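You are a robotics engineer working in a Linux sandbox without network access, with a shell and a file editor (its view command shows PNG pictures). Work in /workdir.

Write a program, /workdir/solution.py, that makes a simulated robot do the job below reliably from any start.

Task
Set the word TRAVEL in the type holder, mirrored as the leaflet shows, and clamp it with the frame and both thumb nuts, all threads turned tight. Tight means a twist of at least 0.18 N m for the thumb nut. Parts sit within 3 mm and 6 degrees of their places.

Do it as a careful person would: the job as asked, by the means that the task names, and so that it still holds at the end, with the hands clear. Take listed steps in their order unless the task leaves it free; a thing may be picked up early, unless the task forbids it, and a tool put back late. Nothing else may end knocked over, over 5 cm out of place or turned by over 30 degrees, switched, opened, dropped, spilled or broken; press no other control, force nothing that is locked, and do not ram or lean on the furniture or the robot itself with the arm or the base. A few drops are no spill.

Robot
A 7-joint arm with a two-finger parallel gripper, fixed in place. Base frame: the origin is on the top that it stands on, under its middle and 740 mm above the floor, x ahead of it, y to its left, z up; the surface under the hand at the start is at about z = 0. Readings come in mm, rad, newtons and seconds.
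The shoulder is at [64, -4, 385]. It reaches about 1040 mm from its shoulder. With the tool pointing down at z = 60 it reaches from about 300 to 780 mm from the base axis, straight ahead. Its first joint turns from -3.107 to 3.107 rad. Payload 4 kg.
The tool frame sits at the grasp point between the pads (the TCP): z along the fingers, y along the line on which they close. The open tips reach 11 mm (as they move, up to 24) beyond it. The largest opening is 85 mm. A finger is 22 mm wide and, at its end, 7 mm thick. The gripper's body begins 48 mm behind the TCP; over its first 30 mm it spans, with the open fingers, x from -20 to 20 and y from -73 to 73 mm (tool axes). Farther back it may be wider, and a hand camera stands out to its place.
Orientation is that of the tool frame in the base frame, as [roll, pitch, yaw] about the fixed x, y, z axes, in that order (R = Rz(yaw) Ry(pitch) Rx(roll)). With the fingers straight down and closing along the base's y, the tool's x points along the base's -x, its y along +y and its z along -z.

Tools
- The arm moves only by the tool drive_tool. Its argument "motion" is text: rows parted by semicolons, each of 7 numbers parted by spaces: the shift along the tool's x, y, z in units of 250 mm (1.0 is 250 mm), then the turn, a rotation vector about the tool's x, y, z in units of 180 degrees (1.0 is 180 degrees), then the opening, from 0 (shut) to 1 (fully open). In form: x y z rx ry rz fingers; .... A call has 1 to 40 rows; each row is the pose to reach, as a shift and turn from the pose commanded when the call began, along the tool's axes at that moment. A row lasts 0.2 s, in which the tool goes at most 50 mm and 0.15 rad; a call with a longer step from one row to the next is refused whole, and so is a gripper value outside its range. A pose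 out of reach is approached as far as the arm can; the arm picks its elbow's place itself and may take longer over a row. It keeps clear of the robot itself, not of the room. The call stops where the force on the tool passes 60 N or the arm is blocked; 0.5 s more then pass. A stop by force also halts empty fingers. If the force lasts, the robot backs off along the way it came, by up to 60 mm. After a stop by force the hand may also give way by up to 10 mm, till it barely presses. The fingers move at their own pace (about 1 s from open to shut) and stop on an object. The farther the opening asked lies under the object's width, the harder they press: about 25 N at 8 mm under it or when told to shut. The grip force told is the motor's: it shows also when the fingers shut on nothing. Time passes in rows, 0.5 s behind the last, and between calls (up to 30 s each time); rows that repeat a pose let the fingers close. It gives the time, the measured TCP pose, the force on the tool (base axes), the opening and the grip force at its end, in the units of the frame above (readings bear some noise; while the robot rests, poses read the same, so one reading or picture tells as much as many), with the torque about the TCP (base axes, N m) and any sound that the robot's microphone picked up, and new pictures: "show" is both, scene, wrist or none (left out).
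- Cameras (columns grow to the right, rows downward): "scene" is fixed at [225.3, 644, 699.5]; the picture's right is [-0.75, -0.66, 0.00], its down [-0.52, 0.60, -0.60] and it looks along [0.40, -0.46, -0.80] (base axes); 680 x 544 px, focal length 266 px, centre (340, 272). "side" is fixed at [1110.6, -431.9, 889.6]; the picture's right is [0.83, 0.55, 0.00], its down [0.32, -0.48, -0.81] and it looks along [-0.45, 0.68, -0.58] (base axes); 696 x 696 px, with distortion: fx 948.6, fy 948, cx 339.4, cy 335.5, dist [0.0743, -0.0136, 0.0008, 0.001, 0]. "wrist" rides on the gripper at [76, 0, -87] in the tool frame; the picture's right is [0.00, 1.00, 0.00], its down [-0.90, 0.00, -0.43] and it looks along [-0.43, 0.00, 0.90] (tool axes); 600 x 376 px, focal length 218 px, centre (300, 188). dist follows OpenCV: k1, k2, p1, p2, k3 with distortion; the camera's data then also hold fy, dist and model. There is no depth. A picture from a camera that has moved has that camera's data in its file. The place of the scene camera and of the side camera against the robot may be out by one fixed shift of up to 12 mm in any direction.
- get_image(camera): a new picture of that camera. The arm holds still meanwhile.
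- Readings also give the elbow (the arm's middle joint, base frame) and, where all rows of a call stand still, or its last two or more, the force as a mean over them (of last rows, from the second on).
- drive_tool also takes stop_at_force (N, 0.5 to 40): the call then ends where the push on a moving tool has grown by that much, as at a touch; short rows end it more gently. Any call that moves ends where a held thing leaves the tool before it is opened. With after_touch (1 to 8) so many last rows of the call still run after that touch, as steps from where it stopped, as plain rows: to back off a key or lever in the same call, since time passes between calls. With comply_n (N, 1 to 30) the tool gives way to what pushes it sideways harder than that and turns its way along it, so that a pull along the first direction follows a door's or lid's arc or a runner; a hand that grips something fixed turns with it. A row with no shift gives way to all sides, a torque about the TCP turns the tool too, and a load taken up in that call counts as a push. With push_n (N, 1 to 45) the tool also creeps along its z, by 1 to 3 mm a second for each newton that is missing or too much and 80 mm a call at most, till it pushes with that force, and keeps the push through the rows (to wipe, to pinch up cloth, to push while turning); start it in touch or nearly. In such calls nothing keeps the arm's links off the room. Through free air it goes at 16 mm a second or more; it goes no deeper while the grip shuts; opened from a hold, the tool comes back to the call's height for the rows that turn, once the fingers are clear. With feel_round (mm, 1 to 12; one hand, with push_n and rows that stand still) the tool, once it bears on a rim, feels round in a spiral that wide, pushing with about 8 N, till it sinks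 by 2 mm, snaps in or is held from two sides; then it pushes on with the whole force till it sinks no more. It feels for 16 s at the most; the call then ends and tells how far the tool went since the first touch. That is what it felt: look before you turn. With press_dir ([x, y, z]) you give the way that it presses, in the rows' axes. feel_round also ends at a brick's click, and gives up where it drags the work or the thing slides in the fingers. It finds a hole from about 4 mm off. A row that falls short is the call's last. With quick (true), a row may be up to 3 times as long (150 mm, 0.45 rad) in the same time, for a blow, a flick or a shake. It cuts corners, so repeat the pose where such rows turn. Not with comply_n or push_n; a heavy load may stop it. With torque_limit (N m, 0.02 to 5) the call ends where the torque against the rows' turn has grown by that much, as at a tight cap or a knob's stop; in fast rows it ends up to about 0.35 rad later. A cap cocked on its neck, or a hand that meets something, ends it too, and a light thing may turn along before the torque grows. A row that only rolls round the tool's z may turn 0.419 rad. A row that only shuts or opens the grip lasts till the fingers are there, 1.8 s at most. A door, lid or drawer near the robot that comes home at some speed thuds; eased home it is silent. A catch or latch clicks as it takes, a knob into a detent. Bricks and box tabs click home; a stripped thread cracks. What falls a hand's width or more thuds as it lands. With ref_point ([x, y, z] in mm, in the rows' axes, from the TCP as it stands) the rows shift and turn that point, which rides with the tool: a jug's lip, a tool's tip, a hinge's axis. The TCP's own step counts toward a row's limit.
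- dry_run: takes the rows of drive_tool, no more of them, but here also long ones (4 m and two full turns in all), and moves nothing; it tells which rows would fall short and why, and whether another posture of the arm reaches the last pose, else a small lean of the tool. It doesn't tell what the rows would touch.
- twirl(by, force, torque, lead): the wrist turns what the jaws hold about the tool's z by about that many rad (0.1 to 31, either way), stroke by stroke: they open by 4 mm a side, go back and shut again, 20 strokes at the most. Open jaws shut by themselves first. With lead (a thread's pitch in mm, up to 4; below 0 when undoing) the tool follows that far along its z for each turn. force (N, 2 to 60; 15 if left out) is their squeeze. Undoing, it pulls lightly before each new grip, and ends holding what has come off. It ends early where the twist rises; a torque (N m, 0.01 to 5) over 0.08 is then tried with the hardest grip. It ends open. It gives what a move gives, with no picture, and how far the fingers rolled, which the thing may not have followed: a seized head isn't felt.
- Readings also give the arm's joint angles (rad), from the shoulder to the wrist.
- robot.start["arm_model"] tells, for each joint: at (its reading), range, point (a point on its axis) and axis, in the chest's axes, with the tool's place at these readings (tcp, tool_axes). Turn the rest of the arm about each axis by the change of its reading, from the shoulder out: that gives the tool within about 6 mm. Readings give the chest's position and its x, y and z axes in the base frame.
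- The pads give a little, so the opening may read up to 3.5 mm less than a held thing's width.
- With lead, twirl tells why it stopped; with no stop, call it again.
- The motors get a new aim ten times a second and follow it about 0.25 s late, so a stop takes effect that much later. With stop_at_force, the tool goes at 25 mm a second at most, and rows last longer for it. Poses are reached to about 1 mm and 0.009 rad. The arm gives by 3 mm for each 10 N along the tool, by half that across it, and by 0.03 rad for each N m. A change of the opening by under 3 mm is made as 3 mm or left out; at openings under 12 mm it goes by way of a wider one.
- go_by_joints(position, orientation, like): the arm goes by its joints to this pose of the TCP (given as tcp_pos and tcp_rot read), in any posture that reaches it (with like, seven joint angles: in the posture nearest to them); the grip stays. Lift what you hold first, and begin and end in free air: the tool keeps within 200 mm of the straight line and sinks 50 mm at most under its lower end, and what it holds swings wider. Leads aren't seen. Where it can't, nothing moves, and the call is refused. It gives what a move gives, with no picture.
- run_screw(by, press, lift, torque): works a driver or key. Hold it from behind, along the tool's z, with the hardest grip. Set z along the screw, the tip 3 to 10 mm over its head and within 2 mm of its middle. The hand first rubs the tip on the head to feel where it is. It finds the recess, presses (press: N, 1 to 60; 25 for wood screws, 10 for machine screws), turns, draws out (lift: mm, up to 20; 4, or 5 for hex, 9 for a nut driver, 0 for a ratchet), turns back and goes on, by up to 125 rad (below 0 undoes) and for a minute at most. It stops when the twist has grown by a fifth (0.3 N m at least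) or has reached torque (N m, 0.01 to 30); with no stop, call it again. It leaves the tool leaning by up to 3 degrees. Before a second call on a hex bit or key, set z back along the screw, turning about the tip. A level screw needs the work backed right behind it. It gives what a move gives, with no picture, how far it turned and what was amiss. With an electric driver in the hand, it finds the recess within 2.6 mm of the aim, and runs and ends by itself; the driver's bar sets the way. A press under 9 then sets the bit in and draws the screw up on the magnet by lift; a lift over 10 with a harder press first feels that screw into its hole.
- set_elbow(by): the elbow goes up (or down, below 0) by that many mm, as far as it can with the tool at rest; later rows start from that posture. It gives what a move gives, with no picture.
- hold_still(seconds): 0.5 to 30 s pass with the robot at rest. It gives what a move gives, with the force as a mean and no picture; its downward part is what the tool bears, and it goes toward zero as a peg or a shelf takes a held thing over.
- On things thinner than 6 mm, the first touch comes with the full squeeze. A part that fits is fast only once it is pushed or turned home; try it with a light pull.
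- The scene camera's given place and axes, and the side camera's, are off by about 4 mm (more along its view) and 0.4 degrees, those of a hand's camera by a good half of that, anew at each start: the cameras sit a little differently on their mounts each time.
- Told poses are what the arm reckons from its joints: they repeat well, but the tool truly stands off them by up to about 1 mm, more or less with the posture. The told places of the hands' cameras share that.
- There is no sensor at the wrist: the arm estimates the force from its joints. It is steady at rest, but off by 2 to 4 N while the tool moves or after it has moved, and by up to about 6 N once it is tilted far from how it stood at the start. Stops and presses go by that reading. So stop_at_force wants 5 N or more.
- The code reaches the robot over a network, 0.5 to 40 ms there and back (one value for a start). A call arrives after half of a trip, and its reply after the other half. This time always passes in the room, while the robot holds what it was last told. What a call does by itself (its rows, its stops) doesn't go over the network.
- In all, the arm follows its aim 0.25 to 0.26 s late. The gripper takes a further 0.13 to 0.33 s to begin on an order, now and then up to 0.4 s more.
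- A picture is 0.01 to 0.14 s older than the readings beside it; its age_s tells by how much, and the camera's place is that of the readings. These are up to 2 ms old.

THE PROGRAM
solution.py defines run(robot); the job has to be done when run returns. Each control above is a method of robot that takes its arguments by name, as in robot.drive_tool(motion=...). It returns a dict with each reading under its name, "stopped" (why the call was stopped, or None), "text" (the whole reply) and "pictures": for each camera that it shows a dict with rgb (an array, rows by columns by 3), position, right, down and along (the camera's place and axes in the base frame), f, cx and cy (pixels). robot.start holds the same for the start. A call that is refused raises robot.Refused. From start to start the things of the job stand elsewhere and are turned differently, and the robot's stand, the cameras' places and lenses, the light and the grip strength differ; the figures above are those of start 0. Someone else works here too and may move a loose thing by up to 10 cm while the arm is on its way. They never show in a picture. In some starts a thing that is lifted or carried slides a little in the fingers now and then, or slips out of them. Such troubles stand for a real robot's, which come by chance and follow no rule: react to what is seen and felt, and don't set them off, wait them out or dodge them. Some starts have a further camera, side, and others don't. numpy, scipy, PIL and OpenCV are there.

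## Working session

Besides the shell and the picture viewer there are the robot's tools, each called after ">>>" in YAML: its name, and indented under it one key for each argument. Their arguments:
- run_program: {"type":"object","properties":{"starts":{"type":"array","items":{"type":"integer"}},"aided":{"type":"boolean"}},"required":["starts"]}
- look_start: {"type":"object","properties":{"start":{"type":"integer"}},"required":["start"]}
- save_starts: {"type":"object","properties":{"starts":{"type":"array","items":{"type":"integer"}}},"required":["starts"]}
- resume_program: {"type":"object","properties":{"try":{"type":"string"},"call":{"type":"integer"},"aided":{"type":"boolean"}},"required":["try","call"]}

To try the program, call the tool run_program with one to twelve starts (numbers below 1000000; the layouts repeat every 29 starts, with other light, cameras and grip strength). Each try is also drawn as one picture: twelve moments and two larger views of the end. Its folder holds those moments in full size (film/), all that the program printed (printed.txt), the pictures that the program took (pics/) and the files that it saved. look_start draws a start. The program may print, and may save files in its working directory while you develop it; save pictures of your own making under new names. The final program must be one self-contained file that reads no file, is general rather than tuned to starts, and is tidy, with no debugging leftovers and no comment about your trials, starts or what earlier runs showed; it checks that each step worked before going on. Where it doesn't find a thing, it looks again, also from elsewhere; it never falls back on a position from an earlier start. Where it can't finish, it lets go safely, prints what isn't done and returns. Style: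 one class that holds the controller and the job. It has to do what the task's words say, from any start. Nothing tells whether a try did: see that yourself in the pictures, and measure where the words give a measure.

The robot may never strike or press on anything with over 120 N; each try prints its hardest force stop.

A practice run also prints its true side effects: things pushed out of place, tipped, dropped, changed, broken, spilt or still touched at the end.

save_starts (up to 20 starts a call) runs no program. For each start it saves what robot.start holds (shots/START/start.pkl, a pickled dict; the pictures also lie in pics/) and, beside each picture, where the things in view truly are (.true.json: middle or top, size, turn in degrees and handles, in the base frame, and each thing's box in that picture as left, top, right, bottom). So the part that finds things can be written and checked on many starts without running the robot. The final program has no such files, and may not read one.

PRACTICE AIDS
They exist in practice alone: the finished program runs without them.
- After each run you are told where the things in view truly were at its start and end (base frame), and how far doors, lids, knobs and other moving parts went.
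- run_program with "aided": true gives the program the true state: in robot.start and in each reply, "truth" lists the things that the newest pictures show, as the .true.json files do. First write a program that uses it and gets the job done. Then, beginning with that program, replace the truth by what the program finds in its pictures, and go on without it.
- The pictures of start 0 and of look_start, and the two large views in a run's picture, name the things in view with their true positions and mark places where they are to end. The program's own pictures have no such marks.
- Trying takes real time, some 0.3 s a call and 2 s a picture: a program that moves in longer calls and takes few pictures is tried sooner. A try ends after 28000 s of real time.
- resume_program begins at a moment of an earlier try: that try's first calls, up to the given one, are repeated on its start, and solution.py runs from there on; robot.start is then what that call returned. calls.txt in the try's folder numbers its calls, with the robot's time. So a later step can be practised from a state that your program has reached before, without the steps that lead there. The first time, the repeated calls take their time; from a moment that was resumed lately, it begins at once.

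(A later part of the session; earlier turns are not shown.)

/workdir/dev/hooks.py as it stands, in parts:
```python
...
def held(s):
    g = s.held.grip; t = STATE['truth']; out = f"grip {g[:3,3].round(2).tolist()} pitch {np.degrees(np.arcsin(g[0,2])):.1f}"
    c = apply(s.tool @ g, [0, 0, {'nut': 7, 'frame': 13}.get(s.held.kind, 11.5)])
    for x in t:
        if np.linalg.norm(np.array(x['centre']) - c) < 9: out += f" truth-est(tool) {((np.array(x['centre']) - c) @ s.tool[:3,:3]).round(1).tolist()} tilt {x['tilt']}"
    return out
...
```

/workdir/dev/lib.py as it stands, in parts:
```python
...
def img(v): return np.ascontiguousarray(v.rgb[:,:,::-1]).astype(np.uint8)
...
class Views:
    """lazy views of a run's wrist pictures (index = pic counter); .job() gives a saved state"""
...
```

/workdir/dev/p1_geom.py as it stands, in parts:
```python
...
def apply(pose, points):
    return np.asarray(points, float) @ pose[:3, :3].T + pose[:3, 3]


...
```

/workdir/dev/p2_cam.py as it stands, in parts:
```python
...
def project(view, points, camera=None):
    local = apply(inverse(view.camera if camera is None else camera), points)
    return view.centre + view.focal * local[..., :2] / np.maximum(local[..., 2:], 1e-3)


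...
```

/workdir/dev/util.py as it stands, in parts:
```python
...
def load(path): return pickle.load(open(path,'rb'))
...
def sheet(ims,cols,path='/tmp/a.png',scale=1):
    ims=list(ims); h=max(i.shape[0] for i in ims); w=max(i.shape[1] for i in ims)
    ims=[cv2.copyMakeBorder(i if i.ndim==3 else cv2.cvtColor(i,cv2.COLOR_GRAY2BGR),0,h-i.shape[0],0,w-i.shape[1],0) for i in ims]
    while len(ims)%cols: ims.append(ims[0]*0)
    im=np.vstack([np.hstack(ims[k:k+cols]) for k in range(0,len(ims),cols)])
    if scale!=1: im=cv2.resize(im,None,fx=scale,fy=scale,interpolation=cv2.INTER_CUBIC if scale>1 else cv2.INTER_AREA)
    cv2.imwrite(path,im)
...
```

```bash
cd /workdir; sed -n 190,282p runs/026_start71/log.txt | cut -c1-240
```

```text
  feel [[0, 0, 9]] t=502 call=265 pic=75
  -> -0.08 tcp(H) [92.8, 0.1, 70.6] F(H) [-0.7, 0.9, -2.0] w 25.2 
  feel [[0, 0, -15]] t=521 call=269 pic=75
  -> 7.23 tcp(H) [94.2, 1.2, 63.0] F(H) [1.7, -1.3, -4.0] w 25.2 stopped in row 8: the force on the tool 
  measure_held [] t=524 call=270 pic=75
  -> None grip [-1.7, -0.0, 27.6] pitch 0.0 truth-est(tool) [0.1, -0.2, 0.4] tilt 0
  feel [[0, 0, 9]] t=533 call=273 pic=76
  -> 7.72 tcp(H) [92.8, -0.3, 62.3] F(H) [-0.8, -0.7, -1.0] w 25.2 stopped in row 9: the force on the tool 
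  release [] t=536 call=274 pic=76
  -> <nut [94.5, -0.3, 34.7] 141.5> tcp(H) [93.1, 0.5, 92.5] F(H) [0.0, 0.8, -1.3] w 34.4 
check_holder [] t=538 call=276 pic=76
-> None row [<T [41.2, 0.2, 30.0] -0.0>, <R [25.2, 0.2, 30.0] 0.1>, <A [9.2, 0.4, 30.0] -0.2>, <V [-6.9, 0.3, 30.0] -0.1>, <E [-22.9, 0.3, 30.0] -0.3>, <L [-39.0, 0.3, 30.0] 0.9>] frame <frame [1.3, 0.2, 23.4] -0.1> nuts [<nut [95.3, 0.0, 3
tighten_nut [1] t=546 call=281 pic=78
  feel [[0, 0, -25.00]] t=552 call=283 pic=78
  -> 0.15 tcp(H) [95.3, 0.4, 59.0] F(H) [-0.2, -0.4, 0.5] w 38.4 
      twirl [454.8, 594.9, 57.0] [  60.   80.   17.   28.  -17.   74. -155.] 38.4 15.359 6 | None | ['mean force: [-0.42, 0.35, -2.09]', 'fingers rolled: 15.359', 'strokes: 6']
  feel [[0, 0, -25.00]] t=628 call=287 pic=78
  -> 0.25 tcp(H) [94.9, 0.1, 59.1] F(H) [-0.2, 0.5, 0.2] w 38.4 
      twirl [454.7, 594.5, 56.3] [  60.   79.   17.   29.  -18.   73. -155.] 38.4 15.359 6 | None | ['mean force: [-0.24, 0.46, -0.16]', 'fingers rolled: 15.359', 'strokes: 6']
  feel [[0, 0, -25.00]] t=704 call=291 pic=78
  -> -0.45 tcp(H) [94.8, 0.3, 58.4] F(H) [0.0, 0.8, 1.1] w 38.4 
      twirl [455.2, 595.5, 57.9] [56. 80. -2. 27.  2. 73. -2.] 39.2 3.002 4 | the twist at the wrist rose to the torque asked for | ['mean force: [-0.18, 0.08, -0.25]', 'fingers rolled: 3.002', 'strokes: 4', 'stopped: the twist at the wrist
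  feel [[0, 0, -25.00]] t=736 call=296 pic=78
  -> -0.05 tcp(H) [95.2, 0.2, 58.8] F(H) [-1.4, 0.2, -0.3] w 39.2 
      twirl [455.0, 595.4, 59.3] [56. 80. -2. 27.  2. 73. -2.] 38.4 0.017 2 | the twist at the wrist rose to the torque asked for | ['mean force: [0.13, -0.61, 0.53]', 'fingers rolled: 0.017', 'strokes: 2', 'stopped: the twist at the wrist 
check_holder [] t=752 call=299 pic=78
-> None row [<T [41.2, 0.2, 30.0] -0.0>, <R [25.2, 0.2, 30.0] 0.1>, <A [9.2, 0.4, 30.0] -0.2>, <V [-6.9, 0.3, 30.0] -0.1>, <E [-22.9, 0.3, 30.0] -0.3>, <L [-39.0, 0.3, 30.0] 0.9>] frame <frame [1.3, 0.2, 23.4] -0.1> nuts [<nut [95.0, -0.0, 
start_nut [-1] t=759 call=304 pic=80
  fetch [nut, <(4, 4)>] t=759 call=304 pic=80
    find [nut] t=759 call=304 pic=80
      examine [[582.6, 693.9, 7.0]] t=759 call=304 pic=80
      -> [<nut [193.4, -128.3, 0.0] -90.0>] 
    -> <nut [193.4, -128.3, 0.0] -90.0> 
    shift_part [<nut [193.4, -128.3, 0.0] -90.0>, <(4, 4)>] t=764 call=308 pic=82
      pick [<nut [193.4, -128.3, 0.0] -90.0>, [581.1, 691.1, 29.1, 60.0, 30.0], 26, 38.71] t=772 call=313 pic=84
        feel [[0, 0, -32.10]] t=780 call=316 pic=84
        -> -0.16 tcp(H) [190.6, -126.6, 28.9] F(H) [-0.9, -0.4, -0.4] w 38.4 
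      set_down [[544.5, 443.3, 29.1, 105.0, 30.0]] t=786 call=319 pic=84
      POSTURE [ 43.  75.  -6.  45. -13.  34.  36.] [ 29.  62.   0.  71. -41.  47. 105.]
      STOP the held thing left the tool; the commanded pose is now the measured one 0.0
      !! set_down: the nut has left the fingers
    !! shift_part: the nut has left the fingers
  !! fetch: the nut has left the fingers
!! start_nut: the nut has left the fingers
recover [] t=788 call=320 pic=84
check_holder [] t=790 call=321 pic=84
-> None row [<T [41.2, 0.2, 30.0] -0.0>, <R [25.2, 0.2, 30.0] 0.1>, <A [9.2, 0.4, 30.0] -0.2>, <V [-6.9, 0.3, 30.0] -0.1>, <E [-22.9, 0.3, 30.0] -0.3>, <L [-39.0, 0.3, 30.0] 0.9>] frame <frame [1.3, 0.2, 23.4] -0.1> nuts [<nut [94.1, -0.9, 
start_nut [-1] t=799 call=326 pic=86
  fetch [nut, <(4, 4)>] t=799 call=326 pic=86
    find [nut] t=799 call=326 pic=86
      examine [[588.5, 630.4, 14.5]] t=799 call=326 pic=86
      -> [<nut [111.8, -168.1, -5.4] -90.0>] 
    -> <nut [111.8, -168.1, -5.4] -90.0> 
    shift_part [<nut [111.8, -168.1, -5.4] -90.0>, <(4, 4)>] t=806 call=330 pic=88
    !! shift_part: the hand can't get at the nut
  !! fetch: the hand can't get at the nut
!! start_nut: the hand can't get at the nut
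recover [] t=806 call=330 pic=88
check_holder [] t=806 call=330 pic=88
-> None row [<T [41.2, 0.2, 30.0] -0.0>, <R [25.2, 0.2, 30.0] 0.1>, <A [9.2, 0.4, 30.0] -0.2>, <V [-6.9, 0.3, 30.0] -0.1>, <E [-22.9, 0.3, 30.0] -0.3>, <L [-39.0, 0.3, 30.0] 0.9>] frame <frame [1.3, 0.2, 23.4] -0.1> nuts [<nut [95.7, -0.0, 
start_nut [-1] t=813 call=334 pic=90
  fetch [nut, <(4, 4)>] t=813 call=334 pic=90
    find [nut] t=813 call=334 pic=90
      examine [[622.7, 612.5, 1.6]] t=813 call=334 pic=90
      -> [<nut [113.0, -167.7, -3.9] -90.0>] 
    -> <nut [113.0, -167.7, -3.9] -90.0> 
    shift_part [<nut [113.0, -167.7, -3.9] -90.0>, <(4, 4)>] t=818 call=339 pic=92
    !! shift_part: the hand can't get at the nut
  !! fetch: the hand can't get at the nut
!! start_nut: the hand can't get at the nut
recover [] t=818 call=339 pic=92
check_holder [] t=819 call=340 pic=92
-> None row [<T [41.2, 0.2, 30.0] -0.0>, <R [25.2, 0.2, 30.0] 0.1>, <A [9.2, 0.4, 30.0] -0.2>, <V [-6.9, 0.3, 30.0] -0.1>, <E [-22.9, 0.3, 30.0] -0.3>, <L [-39.0, 0.3, 30.0] 0.9>] frame <frame [1.3, 0.2, 23.4] -0.1> nuts [<nut [95.5, 0.1, 2
start_nut [-1] t=824 call=345 pic=94
  fetch [nut, <(4, 4)>] t=824 call=345 pic=94
    find [nut] t=824 call=345 pic=94
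      examine [[622.2, 613.7, 3.1]] t=824 call=345 pic=94
      -> [<nut [112.1, -167.7, 0.0] -90.0>] 
    -> <nut [112.1, -167.7, 0.0] -90.0> 
    shift_part [<nut [112.1, -167.7, 0.0] -90.0>, <(4, 4)>] t=828 call=349 pic=96
      pick [<nut [112.1, -167.7, 0.0] -90.0>, [621.1, 611.7, 29.3, 45.0, 25.0], 26, 38.59] t=834 call=354 pic=98
        feel [[0, 0, -32.07]] t=842 call=357 pic=98
        -> 0.02 tcp(H) [111.0, -166.8, 29.3] F(H) [0.0, 1.3, 0.7] w 38.4 
      set_down [[536.1, 440.6, 29.3, 0.0, 25.0]] t=848 call=360 pic=98
        feel [[0, 0, -37.92]] t=855 call=363 pic=98
        -> 3.92 tcp(H) [-59.6, -81.1, 29.2] F(H) [-0.6, 0.0, 1.3] w 26.0 stopped in row 3: the force on the tool 
        release [] t=862 call=365 pic=98
        -> <nut [-59.8, -82.4, -0.1] -134.9> tcp(H) [-59.3, -81.3, 59.0] F(H) [-0.2, -0.6, -0.8] w 34.0 
    find [nut] t=864 call=367 pic=98
      examine [[537.1, 440.9, 6.9]] t=864 call=367 pic=98
      -> [<nut [-58.8, -82.8, -3.6] -90.0>] 
    -> <nut [-58.8, -82.8, -3.6] -90.0> 
    pick [<nut [-58.8, -82.8, -3.6] -90.0>, [537.4, 441.8, 23.7, 45.0, 0.0], 26, 38] t=872 call=374 pic=100
```

```bash
cd /workdir; cat dev/p4_parts.py
```

```text
# ---------------------------------------------------------------- the loose parts

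WORD = "TRAVEL"
SORT_HEIGHT, NUT_HEIGHT, FRAME_HEIGHT = 23.0, 14.0, 26.0

# Centre lines of the mirrored letters as seen from above, as x + iy. F and K are the spare sorts.
GLYPHS = {
    "T": [[-6 + 5.8j, 6 + 5.8j], [5.8j, -7j]],
    "R": [[4.8 - 7j, 4.8 + 5.8j, -1.5 + 5.8j, -4.4 + 4.3j, -4.4 + 1.5j, -1.5, 4.8], [-0.2, -5.4 - 6.7j]],
    "A": [[-5.25 - 6.9j, 5.8j, 5.25 - 6.9j], [-3.2 - 2.4j, 3.2 - 2.4j]],
    "V": [[-5.25 + 6.9j, -5.8j, 5.25 + 6.9j]],
    "E": [[-5.5 + 5.8j, 4.3 + 5.8j, 4.3 - 5.8j, -5.5 - 5.8j], [4.3, -3.7]],
    "L": [[4.3 + 7j, 4.3 - 5.8j, -5.5 - 5.8j]],
    "F": [[-5.5 + 5.8j, 4.3 + 5.8j, 4.3 - 7j], [4.3, -3.7]],
    "K": [[4.8 + 7j, 4.8 - 7j], [4.8 - 0.7j, -5.6 + 6.5j], [1 + 1.7j, -5.4 - 6.7j]],
}
FACE = grid(spread(-6.8, 6.8, 0.5), spread(-7.3, 7.3, 0.5), [SORT_HEIGHT])
DISC = np.array([point for point in grid(range(-8, 9), range(-8, 9), [0]) if np.linalg.norm(point) < 8.2])


def box_edges(*boxes, step=2.5):
    rows = []
    for corners in boxes:
        for axis, (i, j) in product(range(3), product((0, 1), repeat=2)):
            a = np.roll([corners[0, axis], corners[i, axis - 2], corners[j, axis - 1]], axis)
            line = outline([a, a + np.eye(3)[axis] * (corners[1] - corners[0])], step=step)
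            rows.append(line[:len(line) // 2])
    return np.vstack(rows)


SORT_BOXES = [box(8, 10, (0, 16)), box(7.4, 8.2, (14, 20.5)), box(7.1, 7.6, (20, 21.8))]
SORT = SimpleNamespace(edges=box_edges(*SORT_BOXES[:2], step=2), boxes=SORT_BOXES, dark=[False, False, True])
NUT = SimpleNamespace(edges=outline(circle(12.95, NUT_HEIGHT, 32), circle(3.0, NUT_HEIGHT, 20)), dark=[False] * 4,
                      boxes=[box(x, y, (0, NUT_HEIGHT)) for x, y in ((12.7, 4), (10.8, 8), (8, 10.8), (4, 12.7))])
FRAME_BOXES = ([box(59.5, span, (22, 26)) for span in ((-18, -8.7), (8.7, 18))]
               + [box(sorted((side * a, side * b)), 18, z) for side in (-1, 1)
                  for a, b, z in ((50, 59.5, (22, 26)), (55, 59.5, (0, 26)), (55, 110, (0, 5)))])
FRAME = SimpleNamespace(
    edges=outline(rectangle(59.5, 18, 26), rectangle(50, 8.7, 26),
                  *[rectangle(span, 18, z) for span in ((-110, -56), (56, 110)) for z in (0, 5)],
                  *[circle(3.7, 5, 12, x) for x in (-STUD_X, STUD_X)]),
    boxes=FRAME_BOXES)
LUMP = SimpleNamespace(boxes=[box(x, y, (0, 29)) for x, y in ((15, 7), (11, 11), (7, 15))])
SORT.cloud, NUT.cloud, FRAME.cloud, LUMP.cloud = (skin(shape.boxes, 4) for shape in (SORT, NUT, FRAME, LUMP))


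def shape_of(kind):
    """Kinds are a letter, "sort" (letter unread), "nut", "frame", "spot" (not looked at yet) and "other"."""
    return {"nut": NUT, "frame": FRAME, "spot": LUMP, "other": LUMP}.get(kind, SORT)


def centre_of(part):
    return apply(part.pose, shape_of(part.kind).cloud.mean(0))


def gap_to(part, place):
    """Level distance from the part's middle to the place."""
    return np.linalg.norm(centre_of(part)[:2] - place[:2])


def seat_x(index):
    """Where along the slot the word's letter belongs: the first at the +X end, as the type prints mirrored."""
    return 16.1 * (2.5 - index)


def upright(part):
    return part.pose[2, 2] > 0.9


def ink(letter, points):
    """How much of the letter's raised stroke lies at these points of a sort's face."""
    points, cover = points[..., 0] + 1j * points[..., 1], 0.0
    for stroke in GLYPHS[letter]:
        for a, b in zip(stroke, stroke[1:]):
            local = (points - a) * abs(b - a) / (b - a)
            depth = np.minimum(1.2 - abs(local.imag), np.minimum(local.real, abs(b - a) - local.real))
            cover = cover + np.clip(0.5 + depth, 0, 1)
    return np.minimum(cover, 1)


def normalised(values):
    values = values - values.mean(-1, keepdims=True)
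    return values / (np.linalg.norm(values, axis=-1, keepdims=True) + 1e-6)


def shine(view, points):
    return sample(view.rgb, project(view, points))[..., :2].sum(-1)


@lru_cache(maxsize=None)
def turned_glyphs():
    return normalised(np.array([ink(letter, placed(grid([0], [0], -np.arange(0, 360, 10)), DISC)) for letter in GLYPHS]))


def fit_glyph(views, pose, letter, free=(0, 1, 2, 5)):
    """Move a sort's pose till its letter lies on the pictures. Returns the pose and the correlation."""
    wanted = normalised(ink(letter, FACE))

    def misfit(there):
        return np.concatenate([normalised(shine(view, apply(there, FACE))) - wanted for view in views])

    ways = np.eye(6)[list(free)] * [0.3, 0.3, 0.5, 2, 2, 2]
    for _ in range(8):
        face = pose @ shift(z=SORT_HEIGHT)
        down = shift(z=-SORT_HEIGHT)
        slopes = np.stack([misfit(face @ nudge(way) @ down) - misfit(face @ nudge(-way) @ down) for way in ways], 1) / 2
        steps = np.linalg.solve(slopes.T @ slopes + 1e-5 * np.eye(len(ways)), -slopes.T @ misfit(pose))
        pose = face @ nudge(steps.clip(-3, 3) @ ways) @ down
    return pose, 1 - 0.5 * np.sum(misfit(pose) ** 2) / len(views)


def read_sort(views, spot, levels):
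    """The upright sort near the spot that fits best, as letter, pose and correlation."""
    places = grid(spot[0] + np.arange(-11, 12), spot[1] + np.arange(-11, 12), levels)
    patches = sum(normalised(shine(view, places[:, None] + DISC + [0, 0, SORT_HEIGHT])) for view in views)
    scores = patches @ turned_glyphs().transpose(0, 2, 1)
    fits = []
    for index in np.argsort(-scores.max((1, 2)))[:4]:
        place, yaw = np.unravel_index(scores[index].argmax(), scores[index].shape)
        letter = list(GLYPHS)[index]
        fits.append((letter, *fit_glyph(views, level(*places[place], 10 * yaw), letter)))
    return max(fits, key=lambda fit: fit[2])


def brassiness(colour, wood):
    """From 0 to 1: yellower than the table, or a pale glint."""
    red, yellow, bright = np.moveaxis(colour - wood, -1, 0)
    glint = np.minimum((bright - 0.3) / 0.1, (-red - 0.06) / 0.03) * (yellow > -0.15)
    return np.clip(np.maximum((yellow - 0.14) / 0.14, glint), 0, 1)


def outline_fit(views, pose, shape, spot, wood):
    """How well the shape's brass and dark parts cover those in the pictures around the spot (1 at best)."""
    cost, area = 0.0, 0
    for view in views:
        points = grid(spread(-26, 26, 0.8), spread(-26, 26, 0.8), [0]) + spot
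        colour = sample(view.colour, project(view, points))
        brass = brassiness(colour, wood)
        dark = np.clip((wood[2] - colour[:, 2] - 0.5) / 0.25, 0, 1) * (1 - brass)
        eye = apply(inverse(pose), view.camera[:3, 3])
        far = eye + 2 * (apply(inverse(pose), points) - eye)
        depth = np.array([ray_entry(eye, far, corners) for corners in shape.boxes])
        on = np.isfinite(depth.min(0))
        face = on & np.array(shape.dark)[depth.argmin(0)]
        near = np.isfinite(ray_entry(eye, far, np.array([np.min(shape.boxes, (0, 1)) - 5, np.max(shape.boxes, (0, 1)) + 5])))
        cost += np.where(face, 1 - dark - 0.7 * brass, np.where(on, 1 - brass + dark, near * (brass + 0.4 * dark))).sum()
        area += on.sum()
    return 1 - cost / max(area, 1)


def fit_fallen(views, spot, z, wood):
    """A sort on its side or face, or a nut on its rim or flat, near the spot: as kind, pose and score."""
    rests = [("sort", shift(-10.5, 0, 8) @ turn(y=90), 3), ("sort", shift(0, 10.5, 10) @ turn(x=90), 4),
             ("sort", shift(z=SORT_HEIGHT) @ turn(x=180), 5), ("nut", shift(0, 7, 13) @ turn(x=90), 4)]
    fits = []
    for (kind, rest, axis), yaw in [*product(rests, range(0, 360, 20)), (("nut", shift(), 5), 0)]:
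        pose, _, share = fit_edges(views, level(*spot, z, yaw) @ rest, shape_of(kind), (6, 4, 3, 2), (0, 1, 2, axis))
        if (pose @ inverse(rest))[2, 3] > -3:
            fits.append((kind, pose, outline_fit(views, pose, shape_of(kind), [*spot, z + 10], wood) + 0.2 * share))
    return max(fits, key=lambda fit: fit[2], default=(None, None, 0.0))


def plain_wood(view, wood):
    """1 where the picture shows nothing but the table."""
    red, yellow, bright = np.moveaxis(cv2.GaussianBlur(view.colour, (0, 0), 1.0) - wood, -1, 0)
    slope = np.hypot(*np.gradient(bright))
    return ((abs(red) < 0.11) & (yellow > -0.08) & (yellow < 0.14) & (slope < 0.025)).astype(np.float32)


def map_table(views, images, points, leaflet):
    """The images' mean value at each of the points, over the views that show it; NaN where none does."""
    total, count = np.zeros(len(points)), np.zeros(len(points))
    for view, image in zip(views, images):
        eye = view.camera[:3, 3]
        seen = in_sight(view, points) & (np.linalg.norm(points[:, :2] - eye[:2], axis=1) < 1.3 * eye[2])
        seen[seen] = ~behind_leaflet(leaflet, eye, points[seen])
        total += seen * sample(image, project(view, points))
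        count += seen
    return total / np.where(count > 0, count, np.nan)


def frame_scores(view, poses):
    """How much each pose looks like the frame: dark rails and feet with a lighter window and surround."""
    dark = [probe(view, poses, grid(xs, ys, [z])) for xs, ys, z in (
        ([-104, -80], [-11, 11], 5), ([80, 104], [-11, 11], 5), ([-35, 0, 35], [-13.5], 26), ([-35, 0, 35], [13.5], 26))]
    light = [probe(view, poses, grid(xs, ys, [5])) for xs, ys in (
        ([-100, 100], [-28]), ([-100, 100], [28]), ([-120], [-8, 8]), ([120], [-8, 8]))]
    return np.nan_to_num(np.sort(light, 0)[1, :, 2] * 0.5 + np.min(light, 0)[:, 2] * 0.5 - np.max(dark, 0)[:, 2])


def find_frame(view, wood):
    """The best pose for the frame lying on the table in this view, and its score."""
    red, yellow, bright = np.moveaxis(view.colour - wood, -1, 0)
    spots = ground(view, np.argwhere((bright < -0.45) & (yellow < -0.08) & view.free)[:, ::-1] + 0.5, 26)[:, :2]
    spots = np.unique(np.rint(spots[np.linalg.norm(spots - view.camera[:2, 3], axis=1) < 400] / 7) * 7, axis=0)[:2500]
    if not len(spots):
        return None, 0.0
    yaws = np.arange(0, 360, 4.0)
    back = placed(grid([0], [0], yaws), [(0, 13.5, 0)])[:, 0, :2]
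    poses = np.column_stack([(spots[:, None] + back).reshape(-1, 2), np.tile(yaws, len(spots))])
    poses = poses[frame_scores(view, poses).argmax()] + grid(spread(-10, 10, 2), spread(-10, 10, 2), spread(-4, 4, 1))
    scores = frame_scores(view, poses)
    x, y, yaw = poses[scores >= scores.max() - 0.05].mean(0)
    return level(x, y, 0, yaw), scores.max()
```

```bash
cd /workdir; cat > /tmp/v.py <<'E'
exec(open('/workdir/dev/lib.py').read())
V=Views('026_start71')
ims=[cv2.resize(img(V[i]),None,fx=1,fy=1) for i in (87,88,97,99,100,101,106,107)]
sheet(ims,2)
E
python /tmp/v.py
```

```text
(no output)
```

View /tmp/a.png

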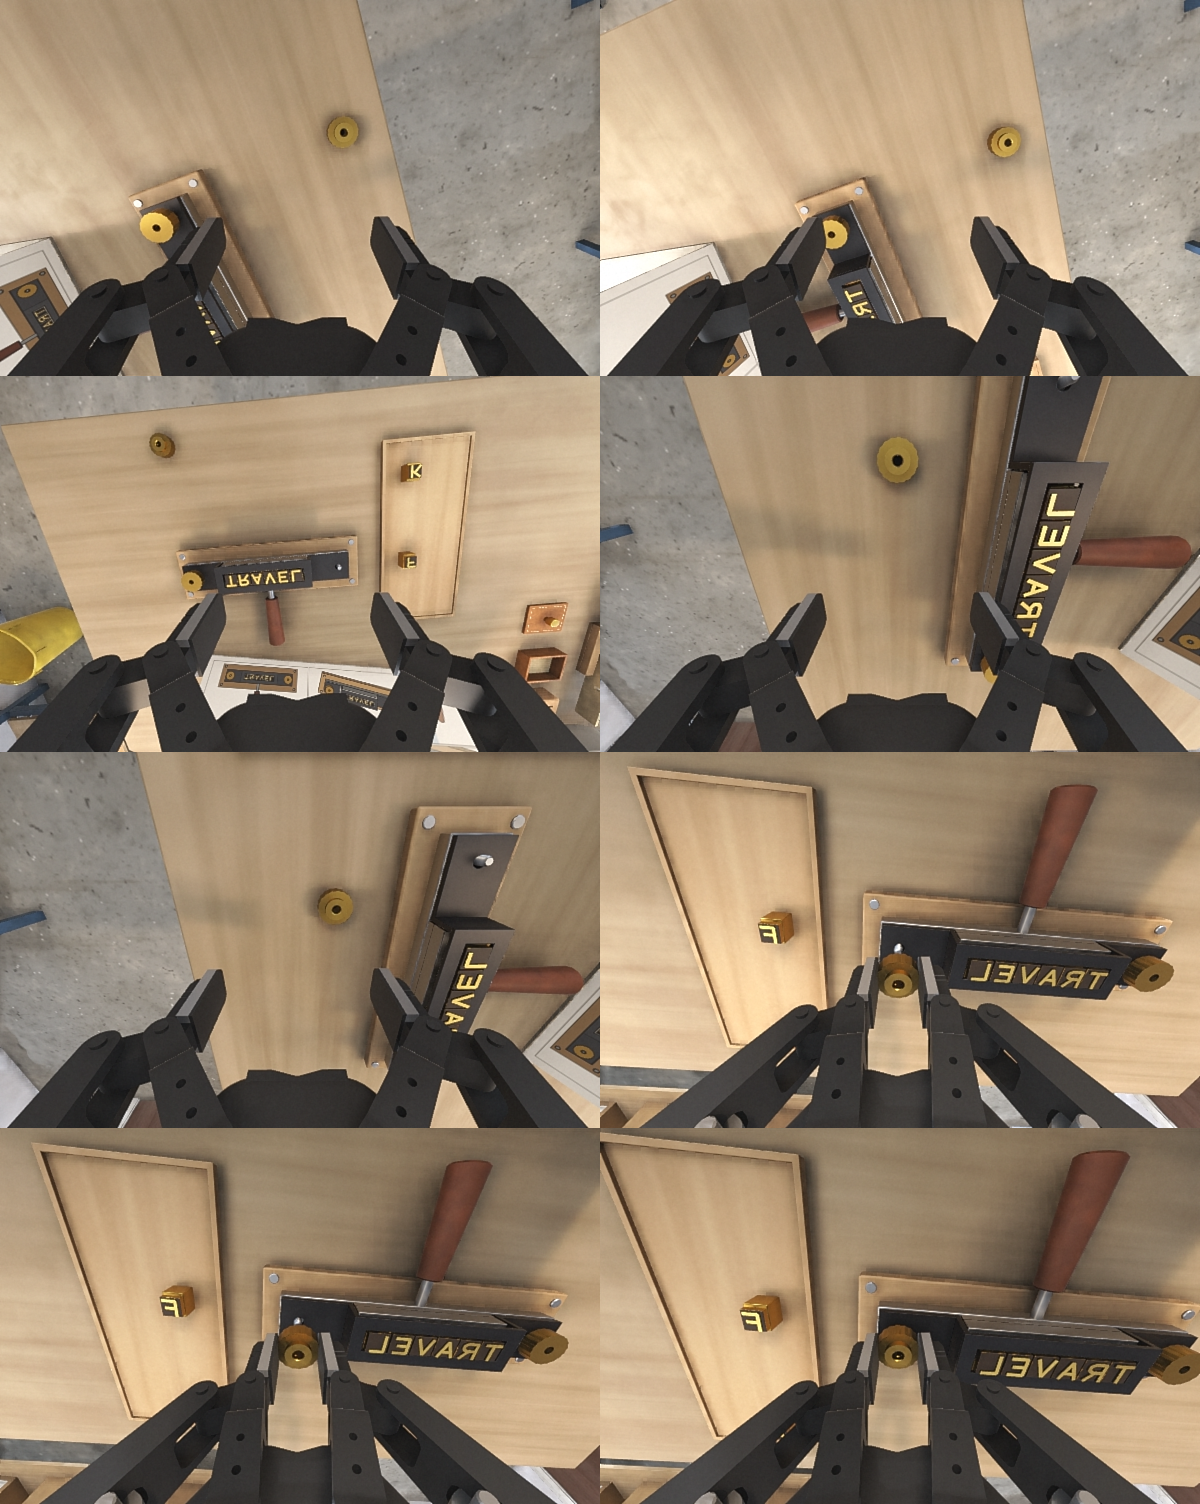

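```bash
cd /workdir; cat > /tmp/v.py <<'E'
exec(open('/workdir/dev/lib.py').read())
V=Views('026_start71')
def crop(v,p,r=28,k=8):
    q=project(v,np.array([p]))[0]; 
    im=cv2.resize(img(v),None,fx=k,fy=k,interpolation=cv2.INTER_CUBIC)
    x,y=int(q[0]*k),int(q[1]*k); im=cv2.copyMakeBorder(im,r*k,r*k,r*k,r*k,cv2.BORDER_CONSTANT)
    return im[y:y+2*r*k,x:x+2*r*k]
H=V.st.holder
a=apply(H,[112,-167.7,7]); b=apply(H,[-58.8,-82.8,7]); c=apply(H,[193.4,-128.3,7])
ims=[crop(V[i],a) for i in (87,88,91)]+[crop(V[i],b) for i in (99,100,104)]+[crop(V[i],c) for i in (81,82,83)]
sheet(ims,3)
import pickle
Hd=pickle.load(open('runs/026_start71/held.pkl','rb'))
for x in Hd[-1]['truth']: print(x)
E
python /tmp/v.py
```

```text
{'name': 'letter t sort', 'centre': [455.0, 541.0, 42.0], 'size': [16.0, 20.0, 23.0], 'yaw': 90.0, 'tilt': 0, 'foot_top_z': [30.0, 53.0]}
{'name': 'letter r sort', 'centre': [455.0, 525.0, 42.0], 'size': [16.0, 20.0, 23.0], 'yaw': 90.0, 'tilt': 0, 'foot_top_z': [30.0, 53.0]}
{'name': 'letter a sort', 'centre': [455.0, 509.0, 42.0], 'size': [16.0, 20.0, 23.0], 'yaw': 90.0, 'tilt': 0, 'foot_top_z': [30.0, 53.0]}
{'name': 'letter v sort', 'centre': [455.0, 493.0, 42.0], 'size': [16.0, 20.0, 23.0], 'yaw': 90.0, 'tilt': 0, 'foot_top_z': [30.0, 53.0]}
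{'name': 'letter e sort', 'centre': [455.0, 477.0, 42.0], 'size': [16.0, 20.0, 23.0], 'yaw': 90.0, 'tilt': 0, 'foot_top_z': [30.0, 53.0]}
{'name': 'letter l sort', 'centre': [455.0, 461.0, 42.0], 'size': [16.0, 20.0, 23.0], 'yaw': 91.0, 'tilt': 0, 'foot_top_z': [30.0, 53.0]}
{'name': 'clamp frame', 'centre': [455.0, 501.0, 37.0], 'size': [220.0, 36.0, 26.0], 'yaw': -90.0, 'tilt': 0, 'foot_top_z': [24.0, 50.0]}
{'name': 'thumb nut', 'centre': [455.0, 405.0, 66.0], 'size': [26.0, 26.0, 14.0], 'yaw': -99.0, 'tilt': 180, 'foot_top_z': [59.0, 73.0]}
{'name': 'thumb nut', 'centre': [455.0, 595.0, 36.0], 'size': [26.0, 26.0, 14.0], 'yaw': -107.0, 'tilt': 0, 'foot_top_z': [29.0, 43.0]}
{'name': 'letter f sort', 'centre': [452.0, 309.0, 18.0], 'size': [16.0, 20.0, 23.0], 'yaw': 90.0, 'tilt': 0, 'foot_top_z': [6.0, 29.0]}
{'name': 'type board', 'centre': [480.0, 285.0, 5.0], 'size': [112.0, 250.0, 9.0], 'yaw': 90.0, 'tilt': 0, 'foot_top_z': [0.0, 9.0]}
{'name': 'letter k sort', 'centre': [564.0, 309.0, 18.0], 'size': [16.0, 20.0, 23.0], 'yaw': 90.0, 'tilt': 0, 'foot_top_z': [6.0, 29.0]}
{'name': 'leaflet', 'centre': [185.0, 424.0, 133.0], 'size': [420.0, 193.0, 265.0], 'yaw': 80.0, 'tilt': 0, 'foot_top_z': [0.0, 265.0]}
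{'name': 'knobbed cover', 'centre': [335.0, 85.0, 9.0], 'size': [58.0, 49.0, 18.0], 'yaw': -90.0, 'tilt': 0, 'foot_top_z': [0.0, 18.0]}
{'name': 'stud box', 'centre': [255.0, 85.0, 10.0], 'size': [58.0, 49.0, 20.0], 'yaw': -90.0, 'tilt': 0, 'foot_top_z': [0.0, 20.0]}
{'name': 'cufflink pad', 'centre': [175.0, 85.0, 13.0], 'size': [58.0, 49.0, 26.0], 'yaw': -90.0, 'tilt': 0, 'foot_top_z': [0.0, 26.0]}
```

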